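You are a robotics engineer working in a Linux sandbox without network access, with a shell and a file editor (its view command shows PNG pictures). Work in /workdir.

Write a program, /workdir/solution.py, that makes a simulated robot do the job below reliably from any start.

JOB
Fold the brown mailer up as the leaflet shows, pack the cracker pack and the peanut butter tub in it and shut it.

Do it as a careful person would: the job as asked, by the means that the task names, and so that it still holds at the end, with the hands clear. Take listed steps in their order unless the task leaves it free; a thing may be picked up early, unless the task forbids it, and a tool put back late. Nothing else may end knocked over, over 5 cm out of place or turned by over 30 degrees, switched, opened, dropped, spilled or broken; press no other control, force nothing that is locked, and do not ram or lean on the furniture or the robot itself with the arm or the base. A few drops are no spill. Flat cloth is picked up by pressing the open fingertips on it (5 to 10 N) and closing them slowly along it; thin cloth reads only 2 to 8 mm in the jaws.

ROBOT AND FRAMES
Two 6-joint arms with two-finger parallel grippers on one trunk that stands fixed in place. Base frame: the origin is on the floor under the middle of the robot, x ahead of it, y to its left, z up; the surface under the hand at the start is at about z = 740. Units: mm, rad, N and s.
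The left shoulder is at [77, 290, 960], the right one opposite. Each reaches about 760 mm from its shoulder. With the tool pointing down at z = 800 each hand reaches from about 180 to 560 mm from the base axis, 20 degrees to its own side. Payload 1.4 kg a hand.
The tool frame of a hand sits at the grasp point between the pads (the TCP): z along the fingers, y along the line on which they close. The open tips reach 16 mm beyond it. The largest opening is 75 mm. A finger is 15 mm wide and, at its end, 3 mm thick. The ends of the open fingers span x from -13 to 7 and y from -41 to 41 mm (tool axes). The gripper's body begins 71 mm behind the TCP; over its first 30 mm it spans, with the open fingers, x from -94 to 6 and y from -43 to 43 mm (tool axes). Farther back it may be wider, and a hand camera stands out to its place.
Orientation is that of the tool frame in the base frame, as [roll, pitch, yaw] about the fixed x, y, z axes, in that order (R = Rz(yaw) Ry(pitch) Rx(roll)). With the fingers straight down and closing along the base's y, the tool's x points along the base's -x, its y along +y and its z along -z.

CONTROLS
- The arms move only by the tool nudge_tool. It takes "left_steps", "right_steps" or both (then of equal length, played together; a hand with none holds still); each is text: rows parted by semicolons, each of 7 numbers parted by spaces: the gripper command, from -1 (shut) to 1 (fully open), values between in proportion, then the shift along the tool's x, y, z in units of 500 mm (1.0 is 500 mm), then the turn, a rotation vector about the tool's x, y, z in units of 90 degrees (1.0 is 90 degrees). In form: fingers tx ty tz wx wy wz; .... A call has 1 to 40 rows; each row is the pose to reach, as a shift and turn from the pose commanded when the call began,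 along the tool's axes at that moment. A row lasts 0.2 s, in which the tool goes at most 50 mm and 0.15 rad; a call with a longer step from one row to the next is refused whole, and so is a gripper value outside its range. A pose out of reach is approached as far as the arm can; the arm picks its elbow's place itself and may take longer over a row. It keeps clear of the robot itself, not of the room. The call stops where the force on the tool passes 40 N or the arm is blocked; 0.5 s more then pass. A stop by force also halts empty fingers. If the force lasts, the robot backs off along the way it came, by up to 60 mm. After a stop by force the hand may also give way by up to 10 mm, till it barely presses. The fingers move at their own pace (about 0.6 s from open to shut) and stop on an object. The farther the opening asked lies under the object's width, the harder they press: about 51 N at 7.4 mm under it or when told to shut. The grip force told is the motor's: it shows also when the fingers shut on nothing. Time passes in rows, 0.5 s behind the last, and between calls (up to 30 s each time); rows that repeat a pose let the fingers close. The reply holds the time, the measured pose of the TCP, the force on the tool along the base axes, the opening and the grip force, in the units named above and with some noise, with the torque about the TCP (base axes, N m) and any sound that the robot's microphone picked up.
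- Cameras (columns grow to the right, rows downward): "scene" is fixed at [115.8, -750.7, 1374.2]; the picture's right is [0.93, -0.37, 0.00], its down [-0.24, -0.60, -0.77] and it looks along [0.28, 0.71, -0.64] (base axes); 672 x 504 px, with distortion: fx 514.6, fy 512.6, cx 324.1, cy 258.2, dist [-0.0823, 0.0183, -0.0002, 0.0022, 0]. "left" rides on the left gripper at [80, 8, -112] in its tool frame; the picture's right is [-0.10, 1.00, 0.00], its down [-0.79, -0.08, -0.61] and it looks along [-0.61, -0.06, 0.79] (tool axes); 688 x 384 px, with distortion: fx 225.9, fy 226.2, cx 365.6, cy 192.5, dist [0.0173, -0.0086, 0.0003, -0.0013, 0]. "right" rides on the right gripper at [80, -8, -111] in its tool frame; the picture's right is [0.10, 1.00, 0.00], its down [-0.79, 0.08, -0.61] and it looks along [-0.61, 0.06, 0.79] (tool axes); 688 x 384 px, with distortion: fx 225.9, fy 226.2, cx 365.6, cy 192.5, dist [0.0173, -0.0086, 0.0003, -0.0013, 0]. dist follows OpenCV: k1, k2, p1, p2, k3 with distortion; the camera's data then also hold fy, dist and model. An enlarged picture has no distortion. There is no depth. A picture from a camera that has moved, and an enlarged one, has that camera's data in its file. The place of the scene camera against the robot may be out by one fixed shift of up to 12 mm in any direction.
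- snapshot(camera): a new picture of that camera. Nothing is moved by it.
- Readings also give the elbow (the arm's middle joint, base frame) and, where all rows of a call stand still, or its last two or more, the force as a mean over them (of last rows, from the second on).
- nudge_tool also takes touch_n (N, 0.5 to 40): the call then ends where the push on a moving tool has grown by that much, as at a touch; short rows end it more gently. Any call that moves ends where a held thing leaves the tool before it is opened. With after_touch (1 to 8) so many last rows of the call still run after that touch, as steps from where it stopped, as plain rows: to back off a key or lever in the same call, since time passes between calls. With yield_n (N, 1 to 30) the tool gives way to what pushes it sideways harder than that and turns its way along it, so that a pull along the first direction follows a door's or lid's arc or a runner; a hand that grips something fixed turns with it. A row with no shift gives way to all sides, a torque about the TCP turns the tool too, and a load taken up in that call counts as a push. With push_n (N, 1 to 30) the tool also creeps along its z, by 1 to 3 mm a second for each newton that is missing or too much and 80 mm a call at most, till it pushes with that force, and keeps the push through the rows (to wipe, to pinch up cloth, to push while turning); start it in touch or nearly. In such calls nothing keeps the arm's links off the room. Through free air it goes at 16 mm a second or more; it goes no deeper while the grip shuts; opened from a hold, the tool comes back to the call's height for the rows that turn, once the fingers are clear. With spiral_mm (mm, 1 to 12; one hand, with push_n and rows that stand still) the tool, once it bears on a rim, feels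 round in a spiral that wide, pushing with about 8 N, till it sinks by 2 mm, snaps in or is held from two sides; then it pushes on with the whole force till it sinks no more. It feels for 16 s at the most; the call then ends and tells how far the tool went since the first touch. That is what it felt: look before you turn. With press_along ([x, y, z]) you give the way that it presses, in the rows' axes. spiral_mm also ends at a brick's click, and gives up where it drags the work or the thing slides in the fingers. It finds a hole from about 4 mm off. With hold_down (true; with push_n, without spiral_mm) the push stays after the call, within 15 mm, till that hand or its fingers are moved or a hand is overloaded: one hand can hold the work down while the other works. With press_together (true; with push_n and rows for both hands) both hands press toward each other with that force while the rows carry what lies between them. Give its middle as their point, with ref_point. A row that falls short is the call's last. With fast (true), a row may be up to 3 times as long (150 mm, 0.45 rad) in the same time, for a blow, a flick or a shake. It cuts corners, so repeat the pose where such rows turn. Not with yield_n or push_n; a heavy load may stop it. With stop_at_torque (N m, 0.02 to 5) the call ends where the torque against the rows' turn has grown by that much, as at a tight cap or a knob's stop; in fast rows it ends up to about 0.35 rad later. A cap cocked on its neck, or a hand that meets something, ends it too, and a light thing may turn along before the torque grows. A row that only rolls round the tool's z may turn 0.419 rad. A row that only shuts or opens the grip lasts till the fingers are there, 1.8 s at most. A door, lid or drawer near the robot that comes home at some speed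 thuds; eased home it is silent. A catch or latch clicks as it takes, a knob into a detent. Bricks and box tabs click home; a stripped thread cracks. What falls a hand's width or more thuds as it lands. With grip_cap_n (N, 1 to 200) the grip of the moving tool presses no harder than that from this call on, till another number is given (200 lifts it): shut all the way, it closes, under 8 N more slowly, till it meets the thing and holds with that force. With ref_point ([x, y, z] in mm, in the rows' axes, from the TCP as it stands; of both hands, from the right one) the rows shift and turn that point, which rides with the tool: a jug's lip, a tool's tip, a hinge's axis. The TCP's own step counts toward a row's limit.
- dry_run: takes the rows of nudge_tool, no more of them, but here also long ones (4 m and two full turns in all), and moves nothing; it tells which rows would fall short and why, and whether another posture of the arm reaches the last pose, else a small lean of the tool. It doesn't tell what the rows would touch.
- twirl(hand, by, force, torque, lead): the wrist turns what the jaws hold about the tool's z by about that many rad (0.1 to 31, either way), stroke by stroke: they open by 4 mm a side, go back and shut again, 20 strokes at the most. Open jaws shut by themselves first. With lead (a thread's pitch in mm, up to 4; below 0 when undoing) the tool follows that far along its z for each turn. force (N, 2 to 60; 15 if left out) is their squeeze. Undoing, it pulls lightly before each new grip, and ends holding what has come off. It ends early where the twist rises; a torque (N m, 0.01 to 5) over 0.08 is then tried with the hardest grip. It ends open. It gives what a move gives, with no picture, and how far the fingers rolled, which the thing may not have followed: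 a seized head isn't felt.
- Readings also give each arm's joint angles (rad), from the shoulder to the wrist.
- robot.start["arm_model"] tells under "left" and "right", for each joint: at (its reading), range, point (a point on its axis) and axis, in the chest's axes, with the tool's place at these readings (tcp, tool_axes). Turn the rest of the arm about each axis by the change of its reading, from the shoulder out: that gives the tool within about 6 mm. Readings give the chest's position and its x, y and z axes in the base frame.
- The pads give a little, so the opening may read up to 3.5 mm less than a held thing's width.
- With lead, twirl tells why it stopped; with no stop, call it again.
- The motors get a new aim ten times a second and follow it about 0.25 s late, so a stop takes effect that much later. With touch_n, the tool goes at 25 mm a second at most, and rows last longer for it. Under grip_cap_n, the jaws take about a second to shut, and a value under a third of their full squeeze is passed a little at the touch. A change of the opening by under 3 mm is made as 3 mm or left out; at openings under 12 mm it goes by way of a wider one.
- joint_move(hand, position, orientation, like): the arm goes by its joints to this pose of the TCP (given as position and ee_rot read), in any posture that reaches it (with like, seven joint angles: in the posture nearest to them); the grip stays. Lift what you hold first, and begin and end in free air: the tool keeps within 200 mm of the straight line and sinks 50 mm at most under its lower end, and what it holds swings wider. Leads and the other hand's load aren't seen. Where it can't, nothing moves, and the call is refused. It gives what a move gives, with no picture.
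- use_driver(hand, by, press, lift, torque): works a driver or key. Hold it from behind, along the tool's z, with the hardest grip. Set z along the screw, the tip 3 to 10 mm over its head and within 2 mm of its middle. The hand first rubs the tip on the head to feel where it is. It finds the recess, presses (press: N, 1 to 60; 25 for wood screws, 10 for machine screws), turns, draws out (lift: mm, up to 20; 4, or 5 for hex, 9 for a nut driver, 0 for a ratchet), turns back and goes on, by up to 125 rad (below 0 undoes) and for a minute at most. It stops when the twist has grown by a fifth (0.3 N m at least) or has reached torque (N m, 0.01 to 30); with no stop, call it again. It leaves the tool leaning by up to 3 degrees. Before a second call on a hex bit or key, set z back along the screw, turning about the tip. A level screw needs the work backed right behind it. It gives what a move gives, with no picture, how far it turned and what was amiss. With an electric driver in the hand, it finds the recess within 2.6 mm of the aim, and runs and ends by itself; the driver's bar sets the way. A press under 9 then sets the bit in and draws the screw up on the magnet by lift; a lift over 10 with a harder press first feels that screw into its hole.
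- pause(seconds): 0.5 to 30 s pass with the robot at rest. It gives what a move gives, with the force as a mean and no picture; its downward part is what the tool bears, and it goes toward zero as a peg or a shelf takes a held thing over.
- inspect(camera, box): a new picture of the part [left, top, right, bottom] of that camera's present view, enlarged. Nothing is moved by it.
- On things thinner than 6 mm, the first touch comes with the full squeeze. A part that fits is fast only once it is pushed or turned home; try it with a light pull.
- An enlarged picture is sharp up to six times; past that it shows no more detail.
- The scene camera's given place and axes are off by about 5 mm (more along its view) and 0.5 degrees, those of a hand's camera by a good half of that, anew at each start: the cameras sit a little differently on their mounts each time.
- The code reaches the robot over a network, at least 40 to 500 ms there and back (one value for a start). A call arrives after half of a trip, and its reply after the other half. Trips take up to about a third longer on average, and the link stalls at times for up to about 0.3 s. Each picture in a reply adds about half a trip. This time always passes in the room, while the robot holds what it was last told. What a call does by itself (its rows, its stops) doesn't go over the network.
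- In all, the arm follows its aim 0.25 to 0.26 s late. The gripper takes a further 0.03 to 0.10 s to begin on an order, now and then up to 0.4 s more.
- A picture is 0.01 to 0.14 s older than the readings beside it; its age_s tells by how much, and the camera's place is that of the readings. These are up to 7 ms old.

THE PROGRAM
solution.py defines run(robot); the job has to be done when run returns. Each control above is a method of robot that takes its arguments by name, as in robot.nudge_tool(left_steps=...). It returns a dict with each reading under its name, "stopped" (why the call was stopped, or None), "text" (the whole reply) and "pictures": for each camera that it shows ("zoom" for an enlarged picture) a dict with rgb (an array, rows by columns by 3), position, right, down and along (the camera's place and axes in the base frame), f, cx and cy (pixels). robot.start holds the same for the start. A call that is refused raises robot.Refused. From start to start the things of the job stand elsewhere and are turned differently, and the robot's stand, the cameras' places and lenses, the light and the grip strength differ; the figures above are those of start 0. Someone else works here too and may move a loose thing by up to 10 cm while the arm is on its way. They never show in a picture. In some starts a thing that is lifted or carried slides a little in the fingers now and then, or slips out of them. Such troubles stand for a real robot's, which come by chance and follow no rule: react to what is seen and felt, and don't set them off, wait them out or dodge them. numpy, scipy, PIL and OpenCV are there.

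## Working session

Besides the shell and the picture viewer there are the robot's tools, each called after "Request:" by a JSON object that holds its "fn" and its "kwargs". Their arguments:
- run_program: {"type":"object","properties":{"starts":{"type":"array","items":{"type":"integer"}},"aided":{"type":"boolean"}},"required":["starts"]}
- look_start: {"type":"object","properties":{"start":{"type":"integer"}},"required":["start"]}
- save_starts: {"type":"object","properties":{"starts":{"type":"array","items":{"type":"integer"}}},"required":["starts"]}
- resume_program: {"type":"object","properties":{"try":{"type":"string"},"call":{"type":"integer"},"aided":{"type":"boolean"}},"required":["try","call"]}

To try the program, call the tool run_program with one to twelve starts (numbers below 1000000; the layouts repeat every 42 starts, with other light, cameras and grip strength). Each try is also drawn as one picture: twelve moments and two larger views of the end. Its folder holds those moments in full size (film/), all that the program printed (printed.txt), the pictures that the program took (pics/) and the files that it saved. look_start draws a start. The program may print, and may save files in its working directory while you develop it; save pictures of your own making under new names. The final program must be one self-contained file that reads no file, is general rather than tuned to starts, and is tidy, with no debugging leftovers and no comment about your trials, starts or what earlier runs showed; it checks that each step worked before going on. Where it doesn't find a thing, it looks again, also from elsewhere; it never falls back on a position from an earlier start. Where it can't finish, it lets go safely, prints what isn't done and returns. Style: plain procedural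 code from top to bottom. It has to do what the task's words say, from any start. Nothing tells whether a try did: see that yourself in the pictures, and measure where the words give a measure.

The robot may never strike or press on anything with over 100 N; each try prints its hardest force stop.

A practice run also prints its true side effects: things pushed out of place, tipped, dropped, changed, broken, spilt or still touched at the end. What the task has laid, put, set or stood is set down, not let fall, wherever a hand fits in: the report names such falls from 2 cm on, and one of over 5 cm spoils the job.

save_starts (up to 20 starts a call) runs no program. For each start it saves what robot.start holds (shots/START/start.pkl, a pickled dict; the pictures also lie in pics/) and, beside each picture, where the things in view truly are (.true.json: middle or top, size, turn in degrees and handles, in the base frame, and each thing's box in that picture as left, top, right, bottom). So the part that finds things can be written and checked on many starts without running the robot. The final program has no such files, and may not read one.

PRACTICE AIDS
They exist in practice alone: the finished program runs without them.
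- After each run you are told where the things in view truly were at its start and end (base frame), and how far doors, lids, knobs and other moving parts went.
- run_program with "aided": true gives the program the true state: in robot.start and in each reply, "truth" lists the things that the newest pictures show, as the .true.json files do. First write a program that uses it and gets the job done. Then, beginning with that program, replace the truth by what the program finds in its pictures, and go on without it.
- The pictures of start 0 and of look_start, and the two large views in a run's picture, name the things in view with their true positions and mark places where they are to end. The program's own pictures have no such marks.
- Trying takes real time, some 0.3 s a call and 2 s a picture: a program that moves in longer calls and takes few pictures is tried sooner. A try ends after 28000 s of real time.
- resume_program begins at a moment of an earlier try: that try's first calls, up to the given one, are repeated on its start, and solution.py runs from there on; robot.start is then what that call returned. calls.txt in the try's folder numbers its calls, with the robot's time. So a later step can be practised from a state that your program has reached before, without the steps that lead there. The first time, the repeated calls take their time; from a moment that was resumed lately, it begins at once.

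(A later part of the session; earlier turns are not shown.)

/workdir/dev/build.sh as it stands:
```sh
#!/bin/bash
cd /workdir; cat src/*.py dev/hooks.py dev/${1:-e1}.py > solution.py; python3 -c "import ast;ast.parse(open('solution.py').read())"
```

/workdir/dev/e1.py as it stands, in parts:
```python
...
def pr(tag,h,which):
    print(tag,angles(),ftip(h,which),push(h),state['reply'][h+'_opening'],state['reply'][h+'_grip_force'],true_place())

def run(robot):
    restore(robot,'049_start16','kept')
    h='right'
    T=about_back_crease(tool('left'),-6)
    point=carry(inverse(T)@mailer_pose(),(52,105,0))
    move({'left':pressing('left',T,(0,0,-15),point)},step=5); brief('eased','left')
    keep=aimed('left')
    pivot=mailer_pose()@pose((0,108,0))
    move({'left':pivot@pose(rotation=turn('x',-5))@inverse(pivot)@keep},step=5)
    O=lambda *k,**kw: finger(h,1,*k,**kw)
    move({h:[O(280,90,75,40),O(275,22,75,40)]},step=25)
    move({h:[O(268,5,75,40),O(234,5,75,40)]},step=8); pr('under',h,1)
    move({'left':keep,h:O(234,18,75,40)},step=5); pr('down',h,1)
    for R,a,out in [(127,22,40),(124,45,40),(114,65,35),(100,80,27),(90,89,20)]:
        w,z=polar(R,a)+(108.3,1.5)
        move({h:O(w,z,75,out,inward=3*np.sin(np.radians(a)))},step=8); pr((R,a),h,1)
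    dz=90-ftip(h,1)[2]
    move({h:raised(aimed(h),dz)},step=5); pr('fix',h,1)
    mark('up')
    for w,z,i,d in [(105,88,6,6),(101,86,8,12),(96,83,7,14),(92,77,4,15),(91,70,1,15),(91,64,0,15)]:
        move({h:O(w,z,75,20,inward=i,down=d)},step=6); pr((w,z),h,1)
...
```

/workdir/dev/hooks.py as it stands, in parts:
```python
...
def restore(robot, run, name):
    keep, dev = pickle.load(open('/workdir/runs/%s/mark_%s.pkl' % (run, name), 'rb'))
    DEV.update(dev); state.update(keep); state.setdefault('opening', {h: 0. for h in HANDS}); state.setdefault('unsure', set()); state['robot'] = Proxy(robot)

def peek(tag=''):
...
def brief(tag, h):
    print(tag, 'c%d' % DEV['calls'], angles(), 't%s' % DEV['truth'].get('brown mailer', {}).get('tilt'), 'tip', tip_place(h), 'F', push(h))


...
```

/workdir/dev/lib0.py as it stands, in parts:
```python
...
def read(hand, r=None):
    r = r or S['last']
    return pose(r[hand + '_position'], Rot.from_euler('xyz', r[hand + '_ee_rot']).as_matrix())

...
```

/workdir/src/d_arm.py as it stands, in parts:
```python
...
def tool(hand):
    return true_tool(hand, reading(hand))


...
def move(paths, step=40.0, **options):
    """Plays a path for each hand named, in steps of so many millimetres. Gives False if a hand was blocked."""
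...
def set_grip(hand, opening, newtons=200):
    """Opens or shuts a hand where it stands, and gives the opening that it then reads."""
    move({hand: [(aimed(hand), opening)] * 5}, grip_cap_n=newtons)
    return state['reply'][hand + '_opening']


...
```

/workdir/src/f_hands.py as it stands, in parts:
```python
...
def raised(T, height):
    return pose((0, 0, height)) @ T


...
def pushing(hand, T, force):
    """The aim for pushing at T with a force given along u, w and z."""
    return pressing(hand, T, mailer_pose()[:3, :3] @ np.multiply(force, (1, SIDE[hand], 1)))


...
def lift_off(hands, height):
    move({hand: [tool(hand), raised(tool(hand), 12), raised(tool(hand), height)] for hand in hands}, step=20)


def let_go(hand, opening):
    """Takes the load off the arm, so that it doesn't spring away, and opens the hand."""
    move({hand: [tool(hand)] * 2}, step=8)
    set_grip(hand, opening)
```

```bash
cd /workdir
python3 - <<'EOF'
s=open('dev/e1.py').read()
s=s[:s.index("def run(robot)")]+'''def run(robot):
    restore(robot,'053_start16','in')
    h='right'
    T=tool(h)
    for f in (12,20):
        move({h:pushing(h,T,(0,0,-f))},step=5); pr(('dn',f),h,-1)
    for o in (12,9,6,0):
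        print(set_grip(h,o,14)); pr(('cl',o),h,-1)
    move({h:pushing(h,raised(tool(h),0),(0,0,-27))},step=5); pr('dn27',h,-1)
    let_go(h,40); brief('open',h)
    lift_off([h],90)
    peek()
'''
open('dev/e1.py','w').write(s)
EOF
dev/build.sh
```

```text
(no output)
```

Request:
{"fn": "resume_program", "kwargs": {"try": "053_start16", "call": 170, "aided": true}}

```text
start 16: the program ran to its end; ended at 331 s after 11 calls; force stops 0; side effects: taster left back ear is still touched; taster lid is still touched; picture: runs/054_start16/film.png
truly, at the start (base frame, mm): brown mailer middle [317.0, -63.0, 741.0], turned -121.0 degrees; cracker pack middle [428.0, -468.0, 749.0], turned 176.0 degrees; brown mailer inside top [321.0, -65.0, 743.0], turned -121.0 degrees; peanut butter tub middle [460.0, 274.0, 752.0], turned -111.0 degrees; brown mailer left front ear middle [302.0, 104.0, 741.0], turned to -0.0 degrees (shut 90.0, open 0.0); brown mailer left outer wall middle [392.0, 60.0, 741.0], turned to 0.0 degrees (shut 90.0, open 0.0); brown mailer left wall top middle [411.0, 92.0, 741.0], turned to 0.0 degrees (shut 90.0, open 0.0); brown mailer left inner wall middle [431.0, 124.0, 741.0], turned to 0.0 degrees (shut 90.0, open 0.0); brown mailer front wall middle [231.0, -10.0, 741.0], turned to 0.0 degrees (shut 90.0, open 0.0); brown mailer right outer wall middle [243.0, -185.0, 741.0], turned to 0.0 degrees (shut 90.0, open 0.0); brown mailer right back ear middle [333.0, -230.0, 741.0], turned to 0.0 degrees (shut 90.0, open 0.0); brown mailer left back ear middle [473.0, 1.0, 741.0], turned to 0.0 degrees (shut 90.0, open 0.0); brown mailer right wall top middle [223.0, -217.0, 741.0], turned to 0.0 degrees (shut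 90.0, open 0.0); brown mailer right inner wall middle [204.0, -249.0, 741.0], turned to 0.0 degrees (shut 90.0, open 0.0); brown mailer right front ear middle [162.0, -126.0, 741.0], turned to -0.0 degrees (shut 90.0, open 0.0); brown mailer back wall middle [404.0, -115.0, 741.0], turned to -0.0 degrees (shut 90.0, open 0.0)
truly, at the end (base frame, mm): brown mailer middle [364.0, -50.0, 742.0], turned -93.0 degrees; cracker pack middle [428.0, -468.0, 749.0], turned 176.0 degrees; brown mailer inside top [368.0, -50.0, 743.0], turned -93.0 degrees; peanut butter tub middle [460.0, 274.0, 752.0], turned -111.0 degrees; brown mailer left back ear middle [409.0, 52.0, 777.0], turned to 92.0 degrees (shut 90.0, open 0.0); brown mailer left front ear middle [331.0, 56.0, 777.0], turned to 91.9 degrees (shut 90.0, open 0.0); brown mailer right wall top middle [358.0, -155.0, 812.0], turned to 69.2 degrees (shut 90.0, open 0.0); brown mailer left outer wall middle [373.0, 93.0, 742.0], turned to 0.6 degrees (shut 90.0, open 0.0); brown mailer right lid wing middle [439.0, -177.0, 875.0], turned to 0.1 degrees (shut 90.0, open 0.0); brown mailer right inner wall middle [358.0, -151.0, 779.0], turned to 109.7 degrees (shut 90.0, open 0.0); brown mailer left wall top middle [375.0, 131.0, 742.0], turned to 0.2 degrees (shut 90.0, open 0.0); brown mailer right outer wall middle [358.0, -158.0, 776.0], turned to 89.9 degrees (shut 90.0, open 0.0); brown mailer right back ear middle [396.0, -157.0, 777.0], turned to 89.6 degrees (shut 90.0, open 0.0); brown mailer left lid wing middle [454.0, 68.0, 875.0], turned to -0.9 degrees (shut 90.0, open 0.0); brown mailer right front ear middle [319.0, -152.0, 777.0], turned to 89.6 degrees (shut 90.0, open 0.0); brown mailer back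 wall middle [433.0, -54.0, 776.0], turned to 86.4 degrees (shut 90.0, open 0.0)
truly, parts that move: brown mailer left front ear turns from 90 (shut) to 0 (open) degrees: -0 at the start, -0 to 92 on the way, 91.9 at the end; brown mailer left outer wall turns from 90 (shut) to 0 (open) degrees: 0 at the start, 0 to 3.4 on the way, 0.6 at the end; brown mailer left wall top turns from 90 (shut) to 0 (open) degrees: 0 at the start, 0 to 0.3 on the way, 0.2 at the end; brown mailer left inner wall turns from 90 (shut) to 0 (open) degrees: 0 at the start, 0 to 0 on the way, -0 at the end; brown mailer front wall turns from 90 (shut) to 0 (open) degrees: 0 at the start, 0 to 86 on the way, 86 at the end; brown mailer right outer wall turns from 90 (shut) to 0 (open) degrees: 0 at the start, 0 to 91.2 on the way, 89.9 at the end; brown mailer right back ear turns from 90 (shut) to 0 (open) degrees: 0 at the start, 0 to 107.9 on the way, 89.6 at the end; brown mailer left back ear turns from 90 (shut) to 0 (open) degrees: 0 at the start, 0 to 92.3 on the way, 92 at the end
('dn', 12) F~86 B=86 L~-6 lfe=92 lbe=92 rfe=90 rbe=91 ro=90 rt=72 ri=101 [ 9.1 92.8 27.1] [ -0.   -0.1 -11.9] 14.4 12.3 [365. -50.  -3.]
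('dn', 20) F~86 B=86 L~-6 lfe=92 lbe=92 rfe=90 rbe=90 ro=90 rt=72 ri=101 [ 6.  92.8 24. ] [ -0.6   0.2 -18.4] 14.4 11.6 [365. -50.  -3.]
14.1
('cl', 12) F~86 B=86 L~-6 lfe=92 lbe=92 rfe=90 rbe=90 ro=90 rt=72 ri=101 [ 6.1 93.1 23.9] [ -0.8   0.3 -17.9] 14.1 10.3 [365. -50.  -3.]
14.1
('cl', 9) F~86 B=86 L~-6 lfe=92 lbe=92 rfe=90 rbe=90 ro=90 rt=72 ri=102 [ 6.1 93.1 23.9] [ -0.8   0.3 -17.9] 14.1 10.4 [365. -50.  -3.]
14.1
('cl', 6) F~86 B=86 L~-6 lfe=92 lbe=92 rfe=90 rbe=90 ro=90 rt=72 ri=102 [ 6.1 93.1 23.6] [ -0.9   0.3 -17.6] 14.1 9.6 [365. -50.  -3.]
14.1
('cl', 0) F~86 B=86 L~-6 lfe=92 lbe=92 rfe=90 rbe=90 ro=90 rt=72 ri=102 [ 5.9 93.  23.2] [ -1.1   0.4 -17.1] 14.1 9.6 [365. -50.  -3.]
  REACH call 177 ["right hand out of reach, approached as far as the arm can: row 5 (row 5: the arm would meet the robot's body; short by 4.0 mm and 0.017 rad)"]
dn27 F~86 B=86 L~-6 lfe=92 lbe=92 rfe=90 rbe=90 ro=90 rt=72 ri=102 [ 2.9 93.7 17.5] [ -1.8   0.4 -23. ] 14.1 11.3 [365. -50.  -3.]
open c179 F~86 B=86 L~-6 lfe=92 lbe=92 rfe=90 rbe=90 ro=90 rt=69 ri=110 t0 tip [  8.  100.1  21.7] F [-0.2 -0.3 -1.4]
PEEK  c181 box [364. -50.  -3.]  F~86 B=86 L~-6 lfe=92 lbe=92 rfe=90 rbe=90 ro=90 rt=69 ri=110
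```

```bash
cd /workdir; ls; ls src dev; wc -l src/*.py dev/*.py; ls runs | tail -20
```

```text
dev
pics
runs
shots
solution.py
src
start0
dev:
build.sh
cal1.py
cal2.py
cal3.py
cal_013_start1.pkl
cal_013_start13.pkl
cal_013_start3.pkl
draw.py
e1.py
hooks.py
lib0.py
mont.py
mos.py
rect.py
t_find.py
tips.py
tools.py

src:
a_geom.py
b_model.py
c_vision.py
d_arm.py
e_look.py
f_hands.py
g_survey.py
h_walls.py
   58 src/a_geom.py
  140 src/b_model.py
  166 src/c_vision.py
  194 src/d_arm.py
  131 src/e_look.py
   64 src/f_hands.py
   57 src/g_survey.py
  130 src/h_walls.py
   31 dev/cal1.py
   58 dev/cal2.py
   55 dev/cal3.py
   63 dev/draw.py
   25 dev/e1.py
  140 dev/hooks.py
  147 dev/lib0.py
   13 dev/mont.py
   16 dev/mos.py
   16 dev/rect.py
   18 dev/t_find.py
    8 dev/tips.py
   31 dev/tools.py
 1561 total
035_start16
036_start16
037_start16
038_start16
039_start16
040_start16
041_start16
042_start16
043_start16
044_start16
045_start16
046_start16
047_start16
048_start16
049_start16
050_start16
051_start16
052_start16
053_start16
054_start16
```

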